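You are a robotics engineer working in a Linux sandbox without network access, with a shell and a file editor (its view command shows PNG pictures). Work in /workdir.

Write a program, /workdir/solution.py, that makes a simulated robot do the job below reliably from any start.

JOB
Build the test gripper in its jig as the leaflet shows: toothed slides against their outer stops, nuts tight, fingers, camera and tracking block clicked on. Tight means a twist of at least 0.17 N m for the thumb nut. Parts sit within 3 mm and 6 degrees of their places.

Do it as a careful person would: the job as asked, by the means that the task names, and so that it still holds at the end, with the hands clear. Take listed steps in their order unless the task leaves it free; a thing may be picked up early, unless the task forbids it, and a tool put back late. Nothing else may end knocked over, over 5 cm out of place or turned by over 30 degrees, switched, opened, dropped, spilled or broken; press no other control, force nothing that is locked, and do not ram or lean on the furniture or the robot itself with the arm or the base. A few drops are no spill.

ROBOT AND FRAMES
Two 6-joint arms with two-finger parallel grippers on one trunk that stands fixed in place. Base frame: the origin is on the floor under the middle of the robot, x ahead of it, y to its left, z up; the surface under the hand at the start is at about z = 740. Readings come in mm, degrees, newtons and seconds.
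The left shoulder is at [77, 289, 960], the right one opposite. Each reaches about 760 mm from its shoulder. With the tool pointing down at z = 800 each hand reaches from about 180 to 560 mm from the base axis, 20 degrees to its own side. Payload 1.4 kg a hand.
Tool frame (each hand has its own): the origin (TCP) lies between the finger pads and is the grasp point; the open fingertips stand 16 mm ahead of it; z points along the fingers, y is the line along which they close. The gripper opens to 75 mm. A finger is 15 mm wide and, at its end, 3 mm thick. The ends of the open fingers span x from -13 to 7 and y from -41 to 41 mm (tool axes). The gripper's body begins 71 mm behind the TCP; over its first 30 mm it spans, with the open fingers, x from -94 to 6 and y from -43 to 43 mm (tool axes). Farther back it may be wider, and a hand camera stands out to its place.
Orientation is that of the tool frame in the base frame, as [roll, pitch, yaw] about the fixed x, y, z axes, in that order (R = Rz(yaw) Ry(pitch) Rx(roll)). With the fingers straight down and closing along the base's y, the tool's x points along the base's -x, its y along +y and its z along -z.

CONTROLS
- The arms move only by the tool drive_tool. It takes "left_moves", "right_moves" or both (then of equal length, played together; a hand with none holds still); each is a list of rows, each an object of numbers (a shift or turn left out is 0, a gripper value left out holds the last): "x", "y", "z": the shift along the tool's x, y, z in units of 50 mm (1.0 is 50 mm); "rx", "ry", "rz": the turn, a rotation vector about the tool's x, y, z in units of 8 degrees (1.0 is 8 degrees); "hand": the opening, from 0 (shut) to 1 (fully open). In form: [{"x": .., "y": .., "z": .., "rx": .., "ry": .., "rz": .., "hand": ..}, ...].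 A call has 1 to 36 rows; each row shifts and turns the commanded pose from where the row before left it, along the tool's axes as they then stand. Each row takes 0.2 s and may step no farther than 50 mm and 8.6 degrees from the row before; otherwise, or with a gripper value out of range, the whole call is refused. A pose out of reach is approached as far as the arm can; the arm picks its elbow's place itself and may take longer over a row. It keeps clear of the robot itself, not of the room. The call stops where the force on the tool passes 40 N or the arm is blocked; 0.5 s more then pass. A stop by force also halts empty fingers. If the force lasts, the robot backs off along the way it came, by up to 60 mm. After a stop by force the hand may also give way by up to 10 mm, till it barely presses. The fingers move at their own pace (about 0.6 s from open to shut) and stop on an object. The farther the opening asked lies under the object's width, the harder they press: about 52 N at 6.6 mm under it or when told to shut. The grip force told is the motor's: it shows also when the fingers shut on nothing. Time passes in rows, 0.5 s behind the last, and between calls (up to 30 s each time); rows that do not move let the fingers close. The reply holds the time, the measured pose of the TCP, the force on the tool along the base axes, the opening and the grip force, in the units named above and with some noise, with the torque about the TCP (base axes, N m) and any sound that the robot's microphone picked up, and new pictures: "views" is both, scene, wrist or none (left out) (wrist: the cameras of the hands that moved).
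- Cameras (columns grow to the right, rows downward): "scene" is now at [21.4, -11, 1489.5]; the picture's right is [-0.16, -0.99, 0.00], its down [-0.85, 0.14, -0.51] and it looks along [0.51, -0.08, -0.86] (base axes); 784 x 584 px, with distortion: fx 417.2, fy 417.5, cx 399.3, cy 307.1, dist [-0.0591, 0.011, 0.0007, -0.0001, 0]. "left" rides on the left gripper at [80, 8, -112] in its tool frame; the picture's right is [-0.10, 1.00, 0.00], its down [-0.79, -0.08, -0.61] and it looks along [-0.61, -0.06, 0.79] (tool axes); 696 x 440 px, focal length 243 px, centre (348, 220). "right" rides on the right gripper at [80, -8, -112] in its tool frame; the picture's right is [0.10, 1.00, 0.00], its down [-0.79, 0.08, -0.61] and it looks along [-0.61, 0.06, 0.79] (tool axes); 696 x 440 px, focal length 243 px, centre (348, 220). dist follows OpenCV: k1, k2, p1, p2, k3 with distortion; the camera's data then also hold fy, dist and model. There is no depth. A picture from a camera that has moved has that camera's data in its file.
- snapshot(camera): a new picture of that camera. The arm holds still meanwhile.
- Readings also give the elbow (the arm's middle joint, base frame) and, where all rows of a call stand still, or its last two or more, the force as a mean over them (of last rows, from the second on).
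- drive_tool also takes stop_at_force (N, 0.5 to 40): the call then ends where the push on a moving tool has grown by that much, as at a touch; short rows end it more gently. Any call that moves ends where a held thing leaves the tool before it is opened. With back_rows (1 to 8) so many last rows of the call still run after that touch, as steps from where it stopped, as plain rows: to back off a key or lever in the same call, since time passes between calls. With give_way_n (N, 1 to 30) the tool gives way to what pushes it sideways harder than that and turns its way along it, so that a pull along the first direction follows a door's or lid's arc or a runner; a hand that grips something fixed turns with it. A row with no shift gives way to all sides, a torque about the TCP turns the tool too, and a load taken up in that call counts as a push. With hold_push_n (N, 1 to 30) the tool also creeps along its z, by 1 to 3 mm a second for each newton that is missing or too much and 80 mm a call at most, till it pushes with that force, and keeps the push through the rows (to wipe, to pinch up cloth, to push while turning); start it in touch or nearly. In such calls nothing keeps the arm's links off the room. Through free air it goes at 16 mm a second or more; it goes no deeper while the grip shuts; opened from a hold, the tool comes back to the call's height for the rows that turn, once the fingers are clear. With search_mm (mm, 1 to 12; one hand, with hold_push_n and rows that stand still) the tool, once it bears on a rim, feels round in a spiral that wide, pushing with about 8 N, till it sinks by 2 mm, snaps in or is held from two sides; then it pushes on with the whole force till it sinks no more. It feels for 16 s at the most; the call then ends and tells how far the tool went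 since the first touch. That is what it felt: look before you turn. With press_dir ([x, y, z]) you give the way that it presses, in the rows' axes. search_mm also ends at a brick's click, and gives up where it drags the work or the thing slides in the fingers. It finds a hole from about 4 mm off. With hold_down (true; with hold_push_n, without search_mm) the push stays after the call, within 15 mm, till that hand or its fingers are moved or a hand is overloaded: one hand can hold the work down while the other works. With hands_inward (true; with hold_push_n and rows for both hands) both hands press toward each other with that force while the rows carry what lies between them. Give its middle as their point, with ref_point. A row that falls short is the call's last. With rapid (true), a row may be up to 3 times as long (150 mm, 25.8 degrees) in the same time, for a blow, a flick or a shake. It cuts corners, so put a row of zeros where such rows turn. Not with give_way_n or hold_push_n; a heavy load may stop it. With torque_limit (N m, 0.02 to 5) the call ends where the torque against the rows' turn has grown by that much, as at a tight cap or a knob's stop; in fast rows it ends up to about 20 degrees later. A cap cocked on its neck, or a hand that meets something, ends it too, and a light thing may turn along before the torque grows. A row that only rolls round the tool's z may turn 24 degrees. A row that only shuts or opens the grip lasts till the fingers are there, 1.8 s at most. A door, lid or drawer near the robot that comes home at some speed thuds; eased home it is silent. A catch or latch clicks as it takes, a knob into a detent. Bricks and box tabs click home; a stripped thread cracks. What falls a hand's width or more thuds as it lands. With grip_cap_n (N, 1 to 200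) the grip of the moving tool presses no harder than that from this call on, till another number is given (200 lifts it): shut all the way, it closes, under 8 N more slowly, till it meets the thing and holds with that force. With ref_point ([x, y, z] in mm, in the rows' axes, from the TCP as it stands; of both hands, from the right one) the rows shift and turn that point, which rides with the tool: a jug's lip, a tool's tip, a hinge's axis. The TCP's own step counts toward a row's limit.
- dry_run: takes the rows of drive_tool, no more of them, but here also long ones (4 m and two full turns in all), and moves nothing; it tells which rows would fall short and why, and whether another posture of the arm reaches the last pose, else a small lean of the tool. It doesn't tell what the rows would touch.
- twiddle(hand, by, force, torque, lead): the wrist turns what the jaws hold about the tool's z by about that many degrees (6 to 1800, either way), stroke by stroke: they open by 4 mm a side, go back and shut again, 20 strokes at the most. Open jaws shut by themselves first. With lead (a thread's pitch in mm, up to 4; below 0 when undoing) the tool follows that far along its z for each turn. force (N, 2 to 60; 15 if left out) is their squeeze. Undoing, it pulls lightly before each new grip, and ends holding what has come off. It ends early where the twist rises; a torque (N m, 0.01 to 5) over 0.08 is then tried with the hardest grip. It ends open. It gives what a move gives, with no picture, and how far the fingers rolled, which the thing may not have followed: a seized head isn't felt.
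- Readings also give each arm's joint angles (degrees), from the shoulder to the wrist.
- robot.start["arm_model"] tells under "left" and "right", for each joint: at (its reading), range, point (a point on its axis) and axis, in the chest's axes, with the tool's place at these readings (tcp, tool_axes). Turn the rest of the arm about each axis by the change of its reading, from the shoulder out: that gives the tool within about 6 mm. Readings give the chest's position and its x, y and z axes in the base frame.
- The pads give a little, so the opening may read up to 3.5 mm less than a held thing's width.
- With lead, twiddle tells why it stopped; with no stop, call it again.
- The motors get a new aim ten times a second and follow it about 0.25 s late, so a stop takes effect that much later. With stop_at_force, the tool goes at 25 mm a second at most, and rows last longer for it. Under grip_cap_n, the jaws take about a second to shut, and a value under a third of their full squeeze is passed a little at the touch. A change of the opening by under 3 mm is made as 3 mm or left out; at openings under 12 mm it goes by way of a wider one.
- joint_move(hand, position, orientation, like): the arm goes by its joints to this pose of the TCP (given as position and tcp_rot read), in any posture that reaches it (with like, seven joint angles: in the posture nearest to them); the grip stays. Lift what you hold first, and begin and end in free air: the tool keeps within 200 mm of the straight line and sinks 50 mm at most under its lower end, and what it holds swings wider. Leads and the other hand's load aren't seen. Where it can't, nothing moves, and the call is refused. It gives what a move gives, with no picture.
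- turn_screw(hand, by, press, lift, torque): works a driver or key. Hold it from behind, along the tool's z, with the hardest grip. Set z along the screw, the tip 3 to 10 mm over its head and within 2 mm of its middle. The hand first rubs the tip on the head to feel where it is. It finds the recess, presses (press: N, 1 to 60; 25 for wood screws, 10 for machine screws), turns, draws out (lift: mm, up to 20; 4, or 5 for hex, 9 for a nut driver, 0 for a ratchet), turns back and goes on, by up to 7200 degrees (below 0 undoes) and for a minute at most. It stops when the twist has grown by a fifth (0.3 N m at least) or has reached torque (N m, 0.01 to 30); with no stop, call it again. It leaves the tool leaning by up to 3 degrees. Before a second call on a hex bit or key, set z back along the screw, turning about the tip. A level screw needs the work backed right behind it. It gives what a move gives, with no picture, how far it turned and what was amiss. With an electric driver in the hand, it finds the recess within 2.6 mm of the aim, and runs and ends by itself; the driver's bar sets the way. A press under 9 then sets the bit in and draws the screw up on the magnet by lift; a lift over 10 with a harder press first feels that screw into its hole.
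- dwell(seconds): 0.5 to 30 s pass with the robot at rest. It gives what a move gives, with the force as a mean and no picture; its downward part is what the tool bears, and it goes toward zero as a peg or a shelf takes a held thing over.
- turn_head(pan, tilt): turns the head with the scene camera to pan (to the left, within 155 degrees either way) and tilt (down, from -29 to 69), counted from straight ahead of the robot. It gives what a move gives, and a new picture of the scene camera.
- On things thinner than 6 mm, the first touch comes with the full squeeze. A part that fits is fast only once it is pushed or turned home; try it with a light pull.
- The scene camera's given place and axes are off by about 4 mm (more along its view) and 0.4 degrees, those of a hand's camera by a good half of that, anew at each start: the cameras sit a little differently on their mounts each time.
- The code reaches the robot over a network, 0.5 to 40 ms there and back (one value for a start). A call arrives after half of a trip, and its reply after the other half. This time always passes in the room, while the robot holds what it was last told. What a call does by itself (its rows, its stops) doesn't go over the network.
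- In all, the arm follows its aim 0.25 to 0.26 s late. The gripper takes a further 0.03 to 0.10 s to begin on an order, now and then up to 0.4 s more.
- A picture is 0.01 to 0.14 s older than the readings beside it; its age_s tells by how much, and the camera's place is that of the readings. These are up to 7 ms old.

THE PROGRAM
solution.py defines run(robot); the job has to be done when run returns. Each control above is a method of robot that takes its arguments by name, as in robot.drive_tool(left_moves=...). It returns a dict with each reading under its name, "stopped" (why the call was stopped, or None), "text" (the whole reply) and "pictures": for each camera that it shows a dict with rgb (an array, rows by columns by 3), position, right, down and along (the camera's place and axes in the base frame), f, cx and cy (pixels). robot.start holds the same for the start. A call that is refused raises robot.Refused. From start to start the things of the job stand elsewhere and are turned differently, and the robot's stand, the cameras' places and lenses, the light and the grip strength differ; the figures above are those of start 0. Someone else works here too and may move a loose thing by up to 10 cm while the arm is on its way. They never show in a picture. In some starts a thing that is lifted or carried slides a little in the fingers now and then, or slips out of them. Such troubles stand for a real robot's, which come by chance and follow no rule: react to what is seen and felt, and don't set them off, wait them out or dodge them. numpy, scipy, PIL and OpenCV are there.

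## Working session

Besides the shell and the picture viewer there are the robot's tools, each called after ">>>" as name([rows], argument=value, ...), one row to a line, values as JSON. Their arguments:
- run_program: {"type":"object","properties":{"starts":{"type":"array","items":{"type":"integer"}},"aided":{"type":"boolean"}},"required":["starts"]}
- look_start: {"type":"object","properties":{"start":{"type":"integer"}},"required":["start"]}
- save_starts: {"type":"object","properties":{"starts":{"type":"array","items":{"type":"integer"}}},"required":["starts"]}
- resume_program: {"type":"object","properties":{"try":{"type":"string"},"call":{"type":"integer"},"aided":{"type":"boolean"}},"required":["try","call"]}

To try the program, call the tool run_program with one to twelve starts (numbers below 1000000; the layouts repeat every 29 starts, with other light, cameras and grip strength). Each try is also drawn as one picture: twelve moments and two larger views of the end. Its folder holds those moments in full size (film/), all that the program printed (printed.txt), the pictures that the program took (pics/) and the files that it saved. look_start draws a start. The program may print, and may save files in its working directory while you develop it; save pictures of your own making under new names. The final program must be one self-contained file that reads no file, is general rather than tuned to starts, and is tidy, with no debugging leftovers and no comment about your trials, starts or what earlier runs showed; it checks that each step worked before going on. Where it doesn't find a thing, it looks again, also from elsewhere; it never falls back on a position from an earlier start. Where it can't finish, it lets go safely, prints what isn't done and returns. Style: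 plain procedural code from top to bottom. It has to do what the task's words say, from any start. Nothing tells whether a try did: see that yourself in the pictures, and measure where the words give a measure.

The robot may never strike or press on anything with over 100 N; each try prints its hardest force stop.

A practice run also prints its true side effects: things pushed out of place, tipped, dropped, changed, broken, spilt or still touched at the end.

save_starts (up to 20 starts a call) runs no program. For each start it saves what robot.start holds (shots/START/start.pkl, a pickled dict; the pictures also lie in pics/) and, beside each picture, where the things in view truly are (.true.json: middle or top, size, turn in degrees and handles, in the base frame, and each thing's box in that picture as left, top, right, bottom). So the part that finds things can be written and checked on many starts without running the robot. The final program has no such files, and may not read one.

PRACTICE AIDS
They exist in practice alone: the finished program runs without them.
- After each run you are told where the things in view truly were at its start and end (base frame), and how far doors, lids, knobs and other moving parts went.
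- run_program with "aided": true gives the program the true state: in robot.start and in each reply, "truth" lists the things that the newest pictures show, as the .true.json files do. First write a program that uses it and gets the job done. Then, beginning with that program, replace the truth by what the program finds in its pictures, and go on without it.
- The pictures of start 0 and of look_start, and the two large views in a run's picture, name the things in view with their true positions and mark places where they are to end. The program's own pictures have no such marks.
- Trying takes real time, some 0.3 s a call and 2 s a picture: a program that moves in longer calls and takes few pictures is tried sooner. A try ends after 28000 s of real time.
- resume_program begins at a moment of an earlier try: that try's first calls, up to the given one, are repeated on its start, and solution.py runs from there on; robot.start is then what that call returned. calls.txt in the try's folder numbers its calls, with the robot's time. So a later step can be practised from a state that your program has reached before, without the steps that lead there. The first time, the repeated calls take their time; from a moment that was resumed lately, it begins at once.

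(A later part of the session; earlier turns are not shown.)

```bash
cd /workdir; cat src/i_look.py
```

```text
# ---------------------------------------------------------------------------
# Looking: choosing where a hand camera goes, and keeping the list of things up to date
# ---------------------------------------------------------------------------

SIGHT_TURNS = np.array([rz(azimuth) @ ry(90 + slope) @ rz(roll) for azimuth in range(0, 360, 15)
                        for slope in (12, 24, 38, 52, 66, 80) for roll in range(0, 360, 20)])


def snapshot(camera):
    return dict(make_view(call("snapshot", camera=camera)["pictures"][camera]), camera=camera)


def play_of(thing):
    """The covariance by which a thing may have slid since it was last seen. Between the jaws it sinks and swings."""
    if not is_held(thing) or "play" in thing:
        return doubt_about(thing, np.eye(4), thing.get("play", np.zeros(6)))
    sinking = np.r_[place_of(thing["parent"])[2, :3] * [3, 0, 3], 0, 0, 0]
    A = adjoint(inverse(thing["pose"]) @ shift(z=6))
    return A @ (variance([1, 0.3, 1, 0.5, 6, 0.5]) + np.outer(sinking, sinking)) @ A.T


def measure(view, thing):
    """Takes in where a picture shows a thing. Returns True if it is there, False if not, None if it can't be told."""
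    fit, play = fit_located(view, thing["shape"], located(thing)), play_of(thing)
    enough = enough_of(thing["kind"])

    def is_good(fit):
        return fit and fit["met"] > enough and fit["surprise"] < 35

    thing["met"] = fit["met"] if fit else 0.0
    if not fit:
        return None
    slid = fit_located(view, thing["shape"], located(thing), play) if play.any() else None
    if (is_good(slid) and slid["met"] > fit["met"] + 0.05 + 0.014 * length(slid["twist"])
            and likelihood(slid, play) > likelihood(slid) + 2):
        say('   SLID',thing['kind'],slid['twist'],round(fit['met'],2),round(slid['met'],2))
        WORLD["cov"][thing["slot"], thing["slot"]] += play
        fit, thing["met"] = slid, slid["met"]
    if is_good(fit):
        take_in(fit)
        return True
    fill, shown = colour_fill(view, thing["kind"], place_of(thing))
    return False if shown > 0.5 and (fit["met"] < enough - 0.12 or fill < 0.25) else None


def look(camera):
    """A new picture, in which the known things are measured. Loose parts that are plainly gone are forgotten.
    A false fit spoils those that follow it, so where some fail, they are made again in another order."""
    view = snapshot(camera)
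    back = inverse(camera_located(view)[0])
    ahead = []
    for thing in THINGS:
        seen = apply(back, middle_of(thing))
        thing.update(seen=None, range=length(seen))
        near = camera == "scene" or thing["range"] < 250 + 2 * thing["shape"]["reach"]
        if near and seen[2] > 0 and thing["kind"] not in ("table", "leaflet"):
            ahead.append(thing)
    before, passes = belief(), []
    for order in (lambda thing: (thing["kind"] != "housing", -thing["shape"]["reach"]),
                  lambda thing: (not is_loose(thing), thing["range"])):
        believe(*before)
        results = [(thing, measure(view, thing)) for thing in sorted(ahead, key=order)]
        passes.append((sum(thing["met"] for thing in ahead), results, belief()))
        if camera == "scene" or all(seen or not thing["met"] for thing, seen in results):
            break
    _, results, best = max(passes, key=lambda outcome: outcome[0])
    DEV['ms']=[f"{t['kind'][:4]}{'' if r else '?' if r is None else '!'}{t['met']*100:.0f}" for t,r in results if t['met'] and (camera!='scene' or not r)]+[str([round(p[0],2) for p in passes])]*(len(passes)>1)
    believe(*best)
    for thing, seen in results:
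        thing["seen"] = seen
        if seen is False:
            lose(thing)
    return view


def go_and_look(hand, target, cost, distances=(130, 165, 200, 240, 290)):
    """Looks at a point from the free viewpoint of least cost(sight directions, distances, joint readings)."""
    mount = CAMERA_MOUNT[hand] @ from_twist(ARMS[hand]["errors"][MOUNT])
    eyes = np.vstack([shift(*target) @ SIGHT_TURNS @ shift(z=-distance) for distance in distances])
    eyes, tools = np.vstack([eyes, eyes]), np.vstack([eyes @ rx(-aside) @ inverse(mount) for aside in (14, 27)])
    q = joints_for(hand, tools) - ARMS[hand]["errors"][ZERO]
    usable = np.flatnonzero(joint_room(q) > 6)
    usable = usable[apply(tools[usable], HAND_CORNERS)[..., 2].min(1) > TABLE + 35]
    usable = usable[trunk_room(hand, q[usable]) > 5]
    around, tries = surroundings(hand), 0
    sight_lines = eyes[:, None, :3, 3] + np.linspace(0, 0.75, 6)[:, None] * (target - eyes[:, None, :3, 3])
    for body, T in around[1][bool(held_by(OTHER[hand])):]:
        usable = usable[least_distances(body, T, apply(tools[usable], HAND_CORNERS)) > 40]
        usable = usable[least_distances(body, T, sight_lines[usable]) > 5]
    eyes, tools, q = eyes[usable], tools[usable], q[usable]
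    costs = cost(eyes[:, :3, 2], np.linalg.norm(eyes[:, :3, 3] - target, axis=1), q)
    for i in np.argsort(costs + 0.05 * np.abs(q - ARMS[hand]["q"]).max(1))[:600]:
        reading = readings_for(hand, tools[i])
        short_of_it = np.array([[0, 0, length(eyes[i][:3, 3] - target) - 30]])
        if (joint_room(reading) > 3 and room_at(hand, reading, around, None, 25.0) > 20
                and not hidden(short_of_it, seen_from(eyes[i], thing_shapes() + around[1]), 4.0)[0]):
            path, tries = free_path(hand, reading, None), tries + 1
            if path:
                move(hand, path, TRAVEL)
                return look(hand)
            if tries > 5:
                break
    raise Trouble(f"the {hand} camera found no place to look from")


def sight_cost(azimuth, slope, distance=150):
    """Prefers to look along an azimuth, sloping down so far, from about a distance."""
    way = (rz(azimuth) @ ry(slope))[:3, 0]
    return lambda sights, distances, q: angle_between(sights, way) + 0.2 * np.abs(distances - distance)


def hand_for(point):
    return "left" if point[1] > 0 else "right"


def bearing(hand, point):
    return heading(point - shoulder(hand))


def find_workplace():
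    """Finds the table, the leaflet, the jig with the housing, and the rack in the head camera's picture."""
    view = snapshot("scene")
    THINGS.clear()

    def settle(thing):
        fit = fit_located(view, thing["shape"], located(thing))
        if not fit or fit["met"] < 0.22:
            raise Trouble(f"the {thing['kind']} was not found")
        thing["pose"] = thing["pose"] @ from_twist(fit["twist"] * [1, 1, 0, 0, 0, 1])

    settle(add_thing("table", shift(630, 0, TABLE), [25, 60, 0.01, 0.01, 0.01, 0.7]))
    settle(find_fixture(view, "leaflet", 130))
    jig = find_fixture(view, "jig", 30)
    WORLD["housing"] = add_thing("housing", np.eye(4), [0.5, 0.5, 0.1, 0.1, 0.1, 0.5], jig)
    WORLD["built"] = dict(housing=WORLD["housing"])
    for thing in (WORLD["housing"], jig):
        if not measure(view, thing):
            raise Trouble(f"the {thing['kind']} was not found")
    rack = find_fixture(view, "rack", 30)
    if not measure(view, rack):
        settle(rack)
    note_clutter(view)


def measure_mount(view):
    """Takes in where a hand camera sits, from the open jaws in its picture."""
    T, rates = relative(camera_located(view), located(view["camera"]))
    fit = fit_edges(view, OPEN_JAWS, T, rates @ WORLD["cov"] @ rates.T, [])
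    if not fit or fit["met"] < 0.5:
        return False
    take_in(dict(fit, rates=rates, floor=variance([0.2, 0.2, 0.4, 0.3, 0.3, 0.3])))
    return True


def calibrate(hand):
    """Learns an arm's reading errors by looking at the housing from postures that differ widely."""
    target, postures, mounted = middle_of(WORLD["housing"]), [], measure_mount(snapshot(hand))

    def cost(sights, distances, q):
        novelty = np.min([np.linalg.norm(q - other, axis=1) for other in postures], 0) if postures else 0
        return angle_between(sights, -UP) * (0.2 if postures else 1) - novelty + 3 * np.maximum(20 - joint_room(q), 0)

    for attempt in range(12):
        view = go_and_look(hand, target, cost, (170, 210) if postures else (260 + 10 * attempt,))
        mounted = mounted or measure_mount(view)
        if WORLD["housing"]["seen"]:
            postures.append(ARMS[hand]["q"])
        if len(postures) == 6 and mounted:
            return park(hand)
    raise Trouble(f"the {hand} camera does not see the housing where it should be")


def note_clutter(view):
    """Keeps the arms off whatever stands on the table and is not known."""
    patches, WORLD["clutter"] = strays(view), []
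    for patch in patches:
        feet = np.vstack([on_level(view, patch["pixels"], TABLE + z)[:, :2] for z in (8, 0.3 * np.sqrt(patch["area"]))])
        corners = cv2.boxPoints(cv2.minAreaRect(feet.astype(np.float32))).astype(float)
        height = min(75.0, 20 + 1.2 * np.sqrt(patch["area"]))
        body = shape(prism(corners[ConvexHull(corners).vertices] - patch["place"][:2], 0, height))
        WORLD["clutter"].append((body, shift(*patch["place"][:2], TABLE)))
    return patches


def identify(view, places):
    """Recognises the patches that a hand camera sees whole and from near, close to one of the places."""
    eye = camera_located(view)[0][:3, 3]
    covered = cv2.dilate((colours(view) == HIDDEN).astype(np.uint8), np.ones((3, 3), np.uint8))
    tried = []
    while True:
        patch = next((patch for patch in strays(view) if patch["area"] > 200 and length(patch["place"] - eye) < 300
                      and any(length(patch["place"] - place) < 45 for place in places)
                      and all(length(patch["place"] - place) > 3 for place in tried)
                      and in_picture(view, patch["pixels"], 2).all()
                      and covered[patch["pixels"][:, 1], patch["pixels"][:, 0]].mean() < 0.02), None)
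        if patch is None:
            return
        tried.append(patch["place"])
        thing = recognise(view, patch)
        if thing and not measure(view, thing):
            forget(thing)


def examine(place, attempt, slope=62):
    """Looks at a place from above, from another side with each attempt."""
    hand = hand_for(place)
    park(OTHER[hand])
    return go_and_look(hand, place, sight_cost(bearing(hand, place) + (0, 60, -60)[attempt % 3], slope, 190))


def take_stock(patience=2):
    """Compares the head camera's picture with what is known, and has so many close looks at each thing that is not."""
    for hand in HANDS:
        park(hand)
    scene = look("scene")
    WORLD["picture"] = scene["rgb"]
    while True:
        places = [patch["place"] for patch in note_clutter(scene)]
        WORLD["examined"] = [old for old in WORLD["examined"] if any(length(old - place) < 20 for place in places)]
        looks = [(sum(length(place - old) < 20 for old in WORLD["examined"]), place) for place in places]
        looks = [(count, place) for count, place in looks if count < patience]
        if not looks:
            return
        count, place = min(looks, key=lambda pair: (hand_for(pair[1]), pair[0], pair[1][1]))
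        WORLD["examined"].append(place)
        with contextlib.suppress(Trouble):
            identify(examine(place, count), places)


def find_fallen(kind, attempt):
    """Seeks a part that may lie anyhow on the work or on another thing: two views choose its pose, a third tests it."""
    for hand in HANDS:
        park(hand)
    for place in changed_places(look("scene"), kind)[:3]:
        fits = [dict(place=T, score=0) for T in shift(*place) @ tumbled_poses(kind)]
        for side, spread in enumerate(([6, 6, 6, 9, 9, 9], [3, 3, 3, 5, 5, 5])):
            view = examine(place, attempt + side, 48)
            pairs = [(old["score"], fit_guess(view, kind, old["place"], spread)) for old in fits]
            fits = [dict(fit, score=score + fit["merit"] + colour_fill(view, kind, fit["place"])[0] / 2
                         - tone_error(view, kind, fit["pose"])) for score, fit in pairs if fit]
            fits = [fit for fit in sorted(fits, key=lambda fit: -fit["score"]) if has_room(kind, fit["place"])][:20]
            say('  fallen',place,[(round(f['met'],2),round(f['score'],2),f['place'][:3,2].round(1)) for f in fits[:4]])
        if fits:
            thing = add_part(fits[0], [3, 3, 3, 5, 5, 5])
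            if measure(view, thing):
                examine(middle_of(thing), attempt + 2, 48)
                say('  FOUND fallen?',thing['seen'],middle_of(thing),thing['met'],place_of(thing)[2,:3])
                if thing["seen"] and has_room(kind, place_of(thing), thing):
                    return
            forget(thing)


def find_card():
    """The card stands in the rack, where the head camera can't tell it from its holder."""
    card = add_thing("card", place_of(things_of("rack")[0]) @ CARD_IN_RACK, [1.5, 1.5, 1, 4, 5, 2])
    place, hand = middle_of(card), hand_for(middle_of(card))
    park(OTHER[hand])
    for turn in (-40, 40, 0):
        go_and_look(hand, place, sight_cost(turn, 45))
        if card["seen"] is not None:
            return
    forget(card)


def find_bore(pinion):
    """The teeth leave three ways open in which the pinion's square bore may lie; a look into it tells which."""
    for attempt in range(3):
        place, up = middle_of(pinion), place_of(pinion)[:3, 2]
        hand = hand_for(place)
        park(OTHER[hand])
        view = go_and_look(hand, place, lambda sights, distances, q: (
            np.abs(wrap(angle_between(sights, up), 180)) + 0.2 * np.abs(distances - 130 - 35 * attempt)))
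        T = inverse(camera_located(view)[0]) @ place_of(pinion)
        x, y = np.meshgrid(*[np.linspace(-6, 6, 61)] * 2)
        face = lifted(np.c_[x.ravel(), y.ravel()], 18.5 if T[:3, 2] @ T[:3, 3] < 0 else 0.5)
        light = sample(view["smooth"], project(view, apply(T, face))).mean(-1).reshape(x.shape)
        along_y, along_x = np.gradient(np.log(light + 15))
        slopes = (along_x + 1j * along_y)[np.hypot(x, y) < 5.3]
        squareness = np.average(np.exp(4j * np.angle(slopes)), weights=np.abs(slopes) ** 1.5 + 1e-9)
        say('  bore',pinion['seen'],abs(squareness),np.degrees(np.angle(squareness)) / 4)
        if pinion["seen"] and abs(squareness) > 0.3:
            pinion["pose"] = pinion["pose"] @ rz(30 * round(np.degrees(np.angle(squareness)) / 120))
            return
```

```bash
cd /workdir; cat src/c_kit.py
```

```text
# ---------------------------------------------------------------------------
# The kit: each part in its own frame (z up from its foot), its colours, grips and seats
# The housing's frame has x along it to the right and y away from the robot, at the table's level.
# ---------------------------------------------------------------------------

TABLE = 740.0
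PLAIN, GREY, BLUE, YELLOW, ORANGE, GREEN, HIDDEN = range(7)
UNDERSIDE = rx(180)
MARKER = np.array([[0, 0, 0, 0, 0, 0], [0, 0, 1, 1, 1, 0], [0, 1, 1, 0, 1, 0],
                   [0, 0, 1, 0, 1, 0], [0, 0, 1, 1, 0, 0], [0, 0, 0, 0, 0, 0]])


def jig_shape():
    screws = round_mark(79.3, 33.9, 8, 6.5) + round_mark(79.3, -33.9, 8, 6.5)
    return shape(box(-90.6, 90.6, -45.1, 45.1, 0, 6, 6.5, 0.5) + box(-50, 50, -28.5, 28.5, 6, 17, 3, 0.5)
                 + twice(screws + box(62.8, 78.3, -8, 8, 6, 28.3)))


def cross_plate(z0, z1, bevel):
    """The outline that housing, deck and cover share."""
    return box(-50, 50, -27, 27, z0, z1, 4.5, bevel) + box(-10, 10, -48, 48, z0, z1, 6.4, bevel)


def housing_shape():
    return shape(cross_plate(28.3, 34, 0.5) + box(-84, 84, -14, 14, 28.3, 34, 4.4, 0.5)
                 + box(-45, 45, -23.6, 23.6, 6, 28.3) + twice(rod(0, 38, 5.9, 34, 72, 0.8))
                 + rod(-70, 0, 7.8, 34, 44, 0.6) + square(70, 0, 10, 34, 44, 0, 0.6)
                 + mark(rectangle(-10.8, 30.8, -11.7, 11.7), 34) + mark(rectangle(-27.9, -24.7, -20.7, 20.7), 34))


def rack_shape():
    return shape(box(-85, 85, -26.6, 26.6, 0, 5, 5.4, 0.5) + box(-62.3, -48.2, -25, 25, 5, 14.2, 2, 0.5)
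                 + square(-1, 0, 8, 5, 14.1, 0, 0.5) + square(52.5, 0, 8, 5, 14.1, 0, 0.5)
                 + twice(round_mark(76, 0, 8, 5.5)))


def leaflet_shape():
    sheet = moved(rx(69), box(-210, 210, 0, 297, -3, 0))
    stand = convex([(x, y, z) for x in (-210, 210) for y, z in ((4, 0), (190, 0), (108, 272))])
    return shape(sheet, sheet + stand + box(-210, 210, -16, 4, 0, 8))


def servo_shape():
    outline = rectangle(-10, 30, -11, 11)
    return shape(prism(outline, 0, 34, 2.2) + rod(0, 0, 8, 34, 39) + post(0, 0, 6, 39, 52, 1.2)
                 + band(outline, 7.7, 2.2) + band(outline, 26, 2.2))


def card_shape():
    return shape(box(-0.75, 0.75, -20, 20, 0, 28) + box(-4, 4, -15, 15, 26.5, 35))


def deck_shape():
    rib = rectangle(16.8, 46.4, 8, 9.8)
    marks = mark(rectangle(-46.4, 46.4, -22.3, 22.3), 23.6) + round_mark(0, 0, 9, 16)
    walls = box(46.4, 50, -24, 24, 16, 24) + box(-47, 47, 22.3, 27, 16, 24) + prism(rib, 16, 23.8)
    holes = round_mark(0, 38, 6.5, 23.6) + moved(UNDERSIDE, round_mark(0, 38, 6.5, -0.3))
    hollow = moved(UNDERSIDE, mark(rectangle(-33, 33, -21.5, 21.5), -0.3))
    return shape(cross_plate(0, 23.9, 0.35) + marks + hollow + twice(holes + mark(rib, 23.7)),
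                 box(-50, 50, -27, 27, 0, 16, 4.5) + twice(walls + box(-10, 10, 22.3, 48, 0, 24, 6.4)))


def pinion_shape():
    tooth = prism([(9.2, -1.45), (12, -1.4), (14, -0.6), (14, 0.6), (12, 1.4), (9.2, 1.45)], 0, 7.2)
    teeth = [piece for k in range(12) for piece in moved(rz(30 * k), tooth)]
    return shape(rod(0, 0, 19.4, 0, 7.2) + rod(0, 0, 14, 7.2, 19.1, 0.85) + teeth + square_mark(0, 0, 7.2, 18)
                 + moved(UNDERSIDE, square_mark(0, 0, 7.2, -1)))


def slide_shape():
    tooth = prism([(-2.36, -14.3), (2.36, -14.3), (0.8, -10.35), (-0.8, -10.35)], 0, 7.6)
    teeth = [piece for k in range(6) for piece in moved(shift(-16.1 - 2 * np.pi * k), tooth)]
    return shape(box(-8.1, 7.9, -22, 6, 0, 7.6) + box(-50.1, -8.1, -22, -14.3, 0, 7.6) + teeth
                 + box(-7.1, 7, -6, 6, 7.6, 13.4, 0, 0.3) + post(0, 0, 9.9, 13.4, 25.6, 1.2))


def cover_shape():
    holes = twice(mark(rectangle(13, 45.9, -6.5, 6.5), 0) + round_mark(0, 38, 6.6, 0))
    return shape(cross_plate(0, 4.1, 0.35) + rod(0, 0, 22.7, 4.1, 15, 0.35) + round_mark(0, 0, 14.9, 14.8)
                 + moved(shift(z=3.9), holes) + moved(UNDERSIDE, holes))


def nut_shape():
    return shape(rod(0, 0, 14.3, 0, 6.3, 0.4) + rod(0, 0, 25, 6.3, 16, 0.5) + round_mark(0, 0, 6.3, 15.7)
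                 + moved(UNDERSIDE, round_mark(0, 0, 6.3, -0.3)))


def block_shape():
    return shape(square(0, 0, 24, 0, 23.6, 1.6, 0.6) + square_mark(0, 0, 16.8, 23.6))


def camera_shape():
    return shape(square(0, 0, 24, 0, 23, 2.7, 0.8) + rod(0, 0, 14.9, 23, 29.6, 0.2)
                 + moved(UNDERSIDE, square_mark(0, 0, 12.2, -0.4)))


def finger_shape():
    profiles = [rectangle(-9.1, 9.1, 0, 15.7), [(-9.1, 15.7), (9.1, 15.7), (-5, 34.2), (-13.1, 34.2)],
                [(-13.1, 34.2), (-5, 34.2), (-5, 53.2), (-5.8, 54), (-12.3, 54), (-13.1, 53.2)]]
    return shape([piece for profile in profiles for piece in moved(rx(90), prism(profile, -8, 8))]
                 + moved(UNDERSIDE, square_mark(0, 0, 11.4, -0.3)))


def tip_shape():
    return shape(box(-7, 7, -11, 11, 0, 18, 2.4, 0.4) + moved(UNDERSIDE, mark(rectangle(-4.5, 4.5, -8.5, 8.5), -0.2)))


def spots(tone, points, normal=UP):
    """Places on a part that look dark (tone 0) or light (tone 1): rows of point, normal and tone."""
    return np.array([[*point, *normal, tone] for point in points], float)


def ring(radius, z, count=8):
    return rz(np.arange(count) * 360 / count)[:, :3, 0] * radius + [0, 0, z]


def cube_faces(z):
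    steps = (-7, -2.5, 2.5, 7)
    return np.vstack([spots(1, [12 * n + a * cross(UP, n) + (z + b) * UP for a in steps for b in steps], n)
                      for n in ring(1, 0, 4)])


def hole_tones(z, inside, outside, normal):
    return np.vstack([spots(0, ring(inside, z), normal), spots(1, ring(outside, z), normal)])


def marker_tones():
    cells = [spots(MARKER[i, j], [(2.8 * j - 7, 7 - 2.8 * i, 23.6)]) for i in range(6) for j in range(6)]
    return np.vstack(cells + [spots(1, ring(10.2, 23.6, 4)), cube_faces(12), hole_tones(0, 2, 9, -UP)])


def camera_tones():
    lens = [spots(0, [7.5 * n + [0, 0, 26.5]], n) for n in ring(1, 0)]
    return np.vstack(lens + [spots(0, ring(6, 29.6)), cube_faces(12), hole_tones(0, 3, 9, -UP)])


def tip_tones():
    inside = [(x, y, 0) for x in (-3, 3) for y in (-6, -2, 2, 6)]
    rim = [(x, y, 0) for x in (-5.8, 5.8) for y in (-5, 0, 5)] + [(x, y, 0) for x in (-2, 2) for y in (-9.8, 9.8)]
    return np.vstack([spots(0, inside, -UP), spots(1, rim, -UP), spots(1, np.array(inside + rim) + 18 * UP)])


def flat_grips(points, *widths, cost=0):
    """Grips (point, closing axis, width, cost) across x, y and z; a width of None leaves that axis out."""
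    return [(point, axis, width, cost) for point in points for axis, width in zip(np.eye(3), widths) if width]


def round_grips(z, diameter, count, cost=0):
    return [((0, 0, z), axis, diameter, cost) for axis in ring(1, 0, 2 * count)[:count]]


def and_higher(grips):
    """The grips with copies higher up, which keep the corner of a leaning fingertip off what lies below."""
    return [(point + rise * UP, axis, width, cost + rise / 2)
            for point, axis, width, cost in grips for rise in (0, 2, 4)]


# A kind: its shape, its colours (the main one first), how many turns about z look alike, the spots that tell its faces
# apart, and its grips. Some may roll between the jaws, some are as likely to lie as to stand, and some show few of
# their edges, because they are faint against the table or glitter.
KINDS = {
    "table": dict(shape=shape(box(-360, 360, -650, 650, -25, 0)), colours=[PLAIN], turns=2),
    "jig": dict(shape=jig_shape(), colours=[GREY], turns=2),
    "housing": dict(shape=housing_shape(), colours=[GREY], turns=1),
    "rack": dict(shape=rack_shape(), colours=[GREY], turns=1),
    "leaflet": dict(shape=leaflet_shape(), colours=[GREY, BLUE, ORANGE, GREEN], turns=1),
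    "servo": dict(shape=servo_shape(), colours=[GREY, ORANGE], turns=1,
                  grips=flat_grips([(10, 0, 26)], 40, 22) + flat_grips([(10, 0, 30)], 40, 22, cost=3)),
    "card": dict(shape=card_shape(), colours=[GREEN, GREY, YELLOW], turns=2, faint=True,
                 grips=flat_grips([(0, 0, 31)], 8, 30)
                 + flat_grips([(-2, 0, 35), (0, 0, 35), (2, 0, 35)], None, 30, cost=6)),
    "deck": dict(shape=deck_shape(), colours=[BLUE], turns=2,
                 grips=flat_grips([(0, -38, 15), (0, 38, 15)], 20) + flat_grips([(-28, 0, 15), (28, 0, 15)], None, 54)),
    "pinion": dict(shape=pinion_shape(), colours=[YELLOW], turns=4, rolls=True, glitters=True,
                   tones=np.vstack([hole_tones(19.1, 2, 6, UP), hole_tones(0, 2, 7, -UP)]),
                   grips=and_higher(flat_grips([(0, 0, 14.5)], 14, 14)) + round_grips(3.6, 28, 6, 3)
                   + flat_grips([(0, 0, 9.5)], None, None, 19)),
    "slide": dict(shape=slide_shape(), colours=[YELLOW], turns=1,
                  grips=and_higher(flat_grips([(0, 0, 21)], 9.9, 9.9)) + flat_grips([(0, -14, 3.8)], 16, None, 7.6)
                  + flat_grips([(-25, -17, 3.8)], None, 11.6, 7.6) + flat_grips([(0, 1, 3.8)], 16, cost=6)),
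    "cover": dict(shape=cover_shape(), colours=[GREY], turns=2, rolls=True,
                  grips=and_higher(round_grips(11, 22.7, 6)) + flat_grips([(0, -38, 2), (0, 38, 2)], 20, None, 4.1)),
    "nut": dict(shape=nut_shape(), colours=[YELLOW], turns=24,
                tones=np.vstack([hole_tones(16, 1, 8, UP), hole_tones(0, 1, 5.5, -UP)]),
                grips=round_grips(11.5, 25, 12) + round_grips(7.5, 25, 4, 12)
                + flat_grips([(0, 0, 8)], None, None, 16)),
    "block": dict(shape=block_shape(), colours=[GREY], turns=1, tones=marker_tones(), faint=True,
                  grips=flat_grips([(0, 0, 13)], 24, 24, 23.6) + flat_grips([(0, 0, 19.5)], 24, 24, cost=8)),
    "camera": dict(shape=camera_shape(), colours=[GREY], turns=4, tones=camera_tones(), lies=True, faint=True,
                   grips=flat_grips([(0, 0, 12.5)], 24, 24) + flat_grips([(0, 0, 19)], 24, 24, cost=8)),
    "finger": dict(shape=finger_shape(), colours=[BLUE], turns=1, lies=True,
                   grips=flat_grips([(-9, 0, 44)], 8.1, 16) + flat_grips([(0, 0, 8.5)], 18.2, 16)
                   + flat_grips([(-9, -3, 44), (-9, 3, 44)], 8.1, cost=4)
                   + flat_grips([(0, -3, 8.5), (0, 3, 8.5)], 18.2, cost=4)
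                   + flat_grips([(-7.5, -3, 27), (-7.5, 3, 27)], None, None, 54, cost=8)),
    "tip": dict(shape=tip_shape(), colours=[ORANGE], turns=2, tones=tip_tones(),
                grips=flat_grips([(0, 0, 10)], 14, 22, 18)),
}

CARD_IN_RACK = shift(-55.3, 0, 5)


def leaflet_step(label, kind, on, seat, entry, free=0, drop=0, snaps=False):
    """A part with its seat on an earlier one. Then, as heights over the seat: where it first meets the work, to where
    it goes in freely, and from where it may be let go. Last, whether it has to snap on."""
    return dict(label=label, kind=kind, on=on, seat=seat, entry=entry, free=free, drop=drop, snaps=snaps)


STEPS = [
    leaflet_step("servo", "servo", "housing", shift(0, 0, 11), 23, drop=10),
    leaflet_step("driver card", "card", "housing", shift(-26.3, 0, 10), 24, drop=5),
    leaflet_step("guide deck", "deck", "housing", shift(0, 0, 34.8), 37),
    leaflet_step("pinion", "pinion", "housing", shift(0, 0, 51), 12, drop=3),
    leaflet_step("left slide", "slide", "housing", rz(180) @ shift(38.3, 0, 51.3), 8, drop=2),
    leaflet_step("right slide", "slide", "housing", shift(38.3, 0, 51.3), 8, drop=2),
    leaflet_step("cover", "cover", "housing", shift(0, 0, 59.8), 12.2),
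    leaflet_step("far thumb nut", "nut", "housing", shift(0, 38, 64), 8, free=6),
    leaflet_step("near thumb nut", "nut", "housing", shift(0, -38, 64), 8, free=6),
    leaflet_step("tracking block", "block", "housing", shift(-70, 0, 34), 10, free=4, snaps=True),
    leaflet_step("wrist camera", "camera", "housing", shift(70, 0, 34), 10, free=4, snaps=True),
    leaflet_step("left finger", "finger", "left slide", shift(0, 0, 13.4), 12, free=4, snaps=True),
    leaflet_step("right finger", "finger", "right slide", shift(0, 0, 13.4), 12, free=4, snaps=True),
    leaflet_step("left fingertip", "tip", "left finger", shift(-9, 0, 38.6), 16),
    leaflet_step("right fingertip", "tip", "right finger", shift(-9, 0, 38.6), 16),
]


def step_named(label):
    return next(step for step in STEPS if step["label"] == label)


def alike(kind):
    """The turns about its z after which a part looks and fits the same."""
    return rz(np.arange(KINDS[kind]["turns"]) * 360 / KINDS[kind]["turns"])


def rights_itself(kind, up, slope):
    """Whether a part that lies with this side up has its weight raised by any tilt of this slope."""
    body = KINDS[kind]["shape"]
    heights = apply(turn_onto(up, UP), body["hull"] - body["balance"]) @ np.vstack([UP, unit(ring(slope, 1, 16))]).T
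    return heights.min(0).argmax() == 0


def standing(kind, T):
    """A part turned as at a pose, with its middle over the origin and its lowest point level with it."""
    body = KINDS[kind]["shape"]
    return shift(*-apply(T, body["centre"])[:2], -apply(T, body["hull"])[:, 2].min()) @ T


def resting_poses(kind):
    """The ways in which a part can lie on a level top, upright first."""
    if "rests" not in KINDS[kind]:
        body, ups = KINDS[kind]["shape"], [UP]
        faces = ConvexHull(body["hull"] - body["balance"]).equations
        for up in -faces[np.argsort(-faces[:, 3]), :3] if "grips" in KINDS[kind] else []:
            is_new = angle_between(alike(kind)[:, None, :3, :3] @ up, np.array(ups)).min() > 16
            if is_new and rights_itself(kind, up, 0.12):
                ups.append(up)
        KINDS[kind]["rests"] = [standing(kind, turn_onto(up, UP)) for up in ups]
    return KINDS[kind]["rests"]


def tipped_poses(kind, rest, tilt):
    """The poses on a level top, tilted so far from a way of lying, from which a part falls back into it."""
    body, poses = KINDS[kind]["shape"], []
    for side in range(0, 360, 30) if tilt else [0]:
        turns = rz(side) @ ry(np.linspace(0, 1.2 * tilt, 7)) @ rz(-side) @ rest
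        if np.diff(apply(turns, body["hull"] - body["balance"])[..., 2].min(1) - turns[:, 2, 3]).max() <= 0:
            poses.append(standing(kind, turns[5]))
    return poses


def tumbled_poses(kind):
    """All clearly different turns of a part about its middle, beginning with those in which it can lie."""
    turns = [rz(yaw) @ rest for rest in resting_poses(kind) for yaw in range(0, 360, 24)]
    kept = turns[:1]
    for T in turns + [pose(R) for R in Rotation.random(600, 0).as_matrix()]:
        if turns_between(np.array(kept), T @ alike(kind)).min() > 20:
            kept.append(T)
    return np.array([shift(*-apply(T, KINDS[kind]["shape"]["centre"])) @ T for T in kept])


def steady_poses(kind):
    """The ways of lying that rest on a flat face and are not easily upset."""
    return [rest for rest in resting_poses(kind)
            if np.abs(rest[2, :3]).max() > 0.999 and rights_itself(kind, rest[2, :3], 0.43)]
```

```bash
cd /workdir; cat src/h_move.py; cat w/closed.py; cat tr; grep -c "slide {" runs/06[01]_*/out.txt 2>/dev/null | head -30
```

```text
# ---------------------------------------------------------------------------
# Moving an arm; paths are lists of joint readings
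# ---------------------------------------------------------------------------

TRAVEL, CARRY, NEAR = 40.0, 30.0, 10.0  # millimetres a row
ROW_UNITS = np.array([50, 50, 50, 8, 8, 8])
STRETCHED = 32.0  # an arm whose elbow has been straighter than this takes longer to come to rest
ARM_TO_ARM = 25.0  # kept between the arms on top of any other margin


def call(control, driven=(), **arguments):
    try:
        reply = getattr(WORLD["robot"], control)(**arguments)
    except WORLD["robot"].Refused as refusal:
        raise Trouble(f"the robot refused a call: {refusal}") from refusal
    WORLD["snapped"] |= any(line.startswith("heard") and "snap" in line for line in reply["text"].splitlines())
    if "left_position" in reply:
        take_readings(reply, driven)
    return reply


def aimed_at(hand):
    return joints_for(hand, ARMS[hand]["aim"])


def in_steps(hand, start, end, pace):
    """The joint angles on from start to end, in steps of at most pace millimetres and a like turn."""
    tools = link_frames(hand, np.linspace(start, end, 7))[6]
    distance, angle = 6 * np.max([gap(a, b) for a, b in zip(tools, tools[1:])], 0)
    return np.linspace(start, end, 2 + int(max(distance / pace, angle / min(7.5, pace / 4))))[1:]


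def rows_through(aim, tools):
    """The rows that lead an aim through tool poses, rounded as the robot rounds them, and the aim after each."""
    rows, aims = [], []
    for T in tools:
        twist = to_twist(inverse(aim) @ T)
        twist = np.r_[twist[:3].round(1), twist[3:].round(2)]
        aim = aim @ from_twist(twist)
        rows.append(dict(zip(("x", "y", "z", "rx", "ry", "rz"), (twist / ROW_UNITS).tolist())))
        aims.append(aim)
    return rows, aims


def reset_aim(hand, reply):
    """After a stop the arm's aim is not known; a move by the joints to where it stands sets it anew."""
    ARMS[hand]["aim"] = read_pose(reply, hand)
    with contextlib.suppress(Trouble):
        call("joint_move", [hand], hand=hand, position=reply[hand + "_position"], orientation=reply[hand + "_tcp_rot"],
             like=reply[hand + "_joint angles"])


def drive(hand, path, pace, opening=None, **options):
    """Leads the arm's aim along a path and lets the arm settle; the reply tells whether it was stopped."""
    arm, joints = ARMS[hand], [aimed_at(hand)]
    for q in path:
        if joint_room(q) < -1:
            raise Trouble(f"the {hand} arm can't reach as far as it should")
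        joints += list(in_steps(hand, joints[-1], q, pace))
    pause = 8 if min(q[2] for q in joints) < STRETCHED else 1
    rows, aims = rows_through(arm["aim"], link_frames(hand, np.array(joints[1:] + joints[-1:] * pause))[6])
    if opening is not None:
        rows[0]["hand"] = float(np.clip(opening / WIDE_OPEN, 0, 1))
    for first in range(0, len(rows), 36):
        reply = call("drive_tool", [hand], **{hand + "_moves": rows[first:first + 36]}, **options)
        arm["aim"] = aims[first:first + 36][-1]
        if reply["stopped"] or "out of reach" in reply["text"]:
            if "left the tool" in reply["text"]:
                forget(held_by(hand))
            reset_aim(hand, reply)
            return dict(reply, stopped=reply["stopped"] or "it fell short")
    return reply


def move(hand, path, pace, opening=None):
    """A drive that is to meet nothing."""
    stopped = drive(hand, path, pace, opening)["stopped"]
    if stopped:
        raise Trouble(f"the {hand} arm was stopped: {stopped}")


def set_jaws(hand, opening):
    """Opening is tried anew after a stop. Shutting is not, as the hand gives way and would grip elsewhere."""
    row = dict(hand=float(np.clip(opening / WIDE_OPEN, 0, 1)))
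    for _ in range(3 if opening else 1):
        reply = call("drive_tool", **{hand + "_moves": [row, {}, {}]})
        if not reply["stopped"]:
            return
        reset_aim(hand, reply)
    raise Trouble(f"the {hand} jaws were stopped: {reply['stopped']}")


def straight(hand, start, end):
    """The path on which the tool goes straight from one true pose to another."""
    count = 2 + int(gap(start, end)[0] / 12)
    return readings_for(hand, np.array([between(start, end, f) for f in np.linspace(0, 1, count)[1:]]))


def surroundings(hand, *but):
    return thing_shapes(*but) + WORLD["clutter"], arm_shapes(OTHER[hand])


def room_at(hand, q, around, opening, enough):
    """How far the arm, with what it holds, is from all round it at these readings."""
    shapes = arm_shapes(hand, q, opening)
    return min(clearance(shapes, around[0], enough), clearance(shapes, around[1], enough + ARM_TO_ARM) - ARM_TO_ARM,
               trunk_room(hand, q) + 20)


def is_free(hand, path, around, opening, margins):
    """Whether a path keeps its margins, which hold at its start and its end and widen away from them."""
    spacing = 6.0
    steps = np.vstack([in_steps(hand, a, b, spacing) for a, b in zip(path, path[1:])])
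    i = 0
    while i < len(steps):
        needed = min(25.0, margins[0] + 0.2 * spacing * i, margins[1] + 0.2 * spacing * (len(steps) - 1 - i))
        room = room_at(hand, steps[i], around, opening, 90.0)
        if room < needed:
            return False
        i += 1 + int((room - 0.7 * needed) / (1.5 * spacing))
    return True


def raised(hand, q, height):
    """Readings near q at which the tool is higher by so much."""
    for _ in range(3):
        rates = joint_rates(hand, link_frames(hand, q), link_frames(hand, q)[6][:3, 3])
        q = q + rates.T @ np.linalg.solve(rates @ rates.T + 0.5 * np.eye(6), [0, 0, height / 3, 0, 0, 0])
    return np.clip(q, JOINT_LOW + 2, JOINT_HIGH - 5)


def parked(hand):
    return joints_for(hand, shift(230, -500 * SIDE[hand], 1010) @ rz(-45 * SIDE[hand]) @ DOWN)


def free_path(hand, goal, opening):
    """A path to the goal that keeps clear of everything; None if there is none."""
    start, around = ARMS[hand]["q"], surroundings(hand)
    margins = [min(room, 0.4 * room) - 2 for room in (room_at(hand, q, around, opening, 30.0) for q in (start, goal))]
    heights = [(0, 0), (40, 40), (80, 80), (30, 130), (130, 30), (140, 140)]
    for middle in ([], [raised(hand, (start + goal) / 2, 160)], [parked(hand)]):
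        for first, last in heights:
            rising, sinking = [raised(hand, start, first)] * (first > 0), [raised(hand, goal, last)] * (last > 0)
            path = rising + middle + sinking + [goal]
            if is_free(hand, [start] + path, around, opening, margins):
                return path
    return None


def travel(hand, goal, opening=None):
    """Takes the arm to these readings round all that is known."""
    if np.abs(goal - ARMS[hand]["q"]).max() > 1.5 or opening is not None:
        path = free_path(hand, goal, max(ARMS[hand]["opening"], opening or 0))
        if path is None:
            raise Trouble(f"the {hand} arm found no free way")
        move(hand, path, CARRY if held_by(hand) else TRAVEL, opening)


def park(hand):
    travel(hand, parked(hand))


import sys,glob
exec(open('/workdir/w/dev.py').read())
for d in sorted(glob.glob(f'/workdir/runs/{sys.argv[1]}_start*')):
    for s in range(15):
        restore(None,f'{d}/ck_s{s}.pkl'); step=STEPS[s]
        for thing in loose_parts(step)[:1]:
            seats=list(shift(z=step['drop'])@seat_of(step,alike(step['kind'])))
            p=plan_grasp(thing,LIFT,seats,step['entry']+25-step['drop'],[])
            if not p: continue
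            around=thing_shapes(thing)+WORLD['clutter']
            c=[clearance(jaw_shapes(T@p['tool'],p['width']),around,3) for T in (place_of(thing),p['to'])]
            if min(c)<0.6: print(d[-12:],step['label'],np.round(c,1),brief(p)[:100],flush=True)
#!/bin/bash
# tr RUN : troubles of each start of a run
for d in /workdir/runs/${1}_start*; do echo "== $(basename $d)"; grep -a 'PRINT\|Traceback\|Error\|CHECKPOINT\|  slide ' $d/out.txt | grep -v 'is in place' | awk '/CHECKPOINT/{c=$5; next} {print c, $0}' | sed -E 's/ r[0-9]+\]/]/; s/PRINT (Trouble: )?//; s/; the commanded pose.*//' | cut -c1-${2:-130}; done
runs/060_start87/out.txt:0
runs/060_start88/out.txt:0
runs/060_start89/out.txt:0
runs/060_start90/out.txt:0
runs/060_start91/out.txt:0
runs/060_start92/out.txt:0
runs/060_start93/out.txt:0
runs/060_start94/out.txt:0
runs/060_start95/out.txt:0
runs/060_start96/out.txt:0
runs/060_start97/out.txt:0
runs/060_start98/out.txt:0
runs/061_start100/out.txt:0
runs/061_start101/out.txt:0
runs/061_start102/out.txt:0
runs/061_start103/out.txt:0
runs/061_start104/out.txt:0
runs/061_start105/out.txt:0
runs/061_start106/out.txt:0
runs/061_start107/out.txt:0
runs/061_start108/out.txt:0
runs/061_start109/out.txt:0
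runs/061_start110/out.txt:0
runs/061_start99/out.txt:0
```

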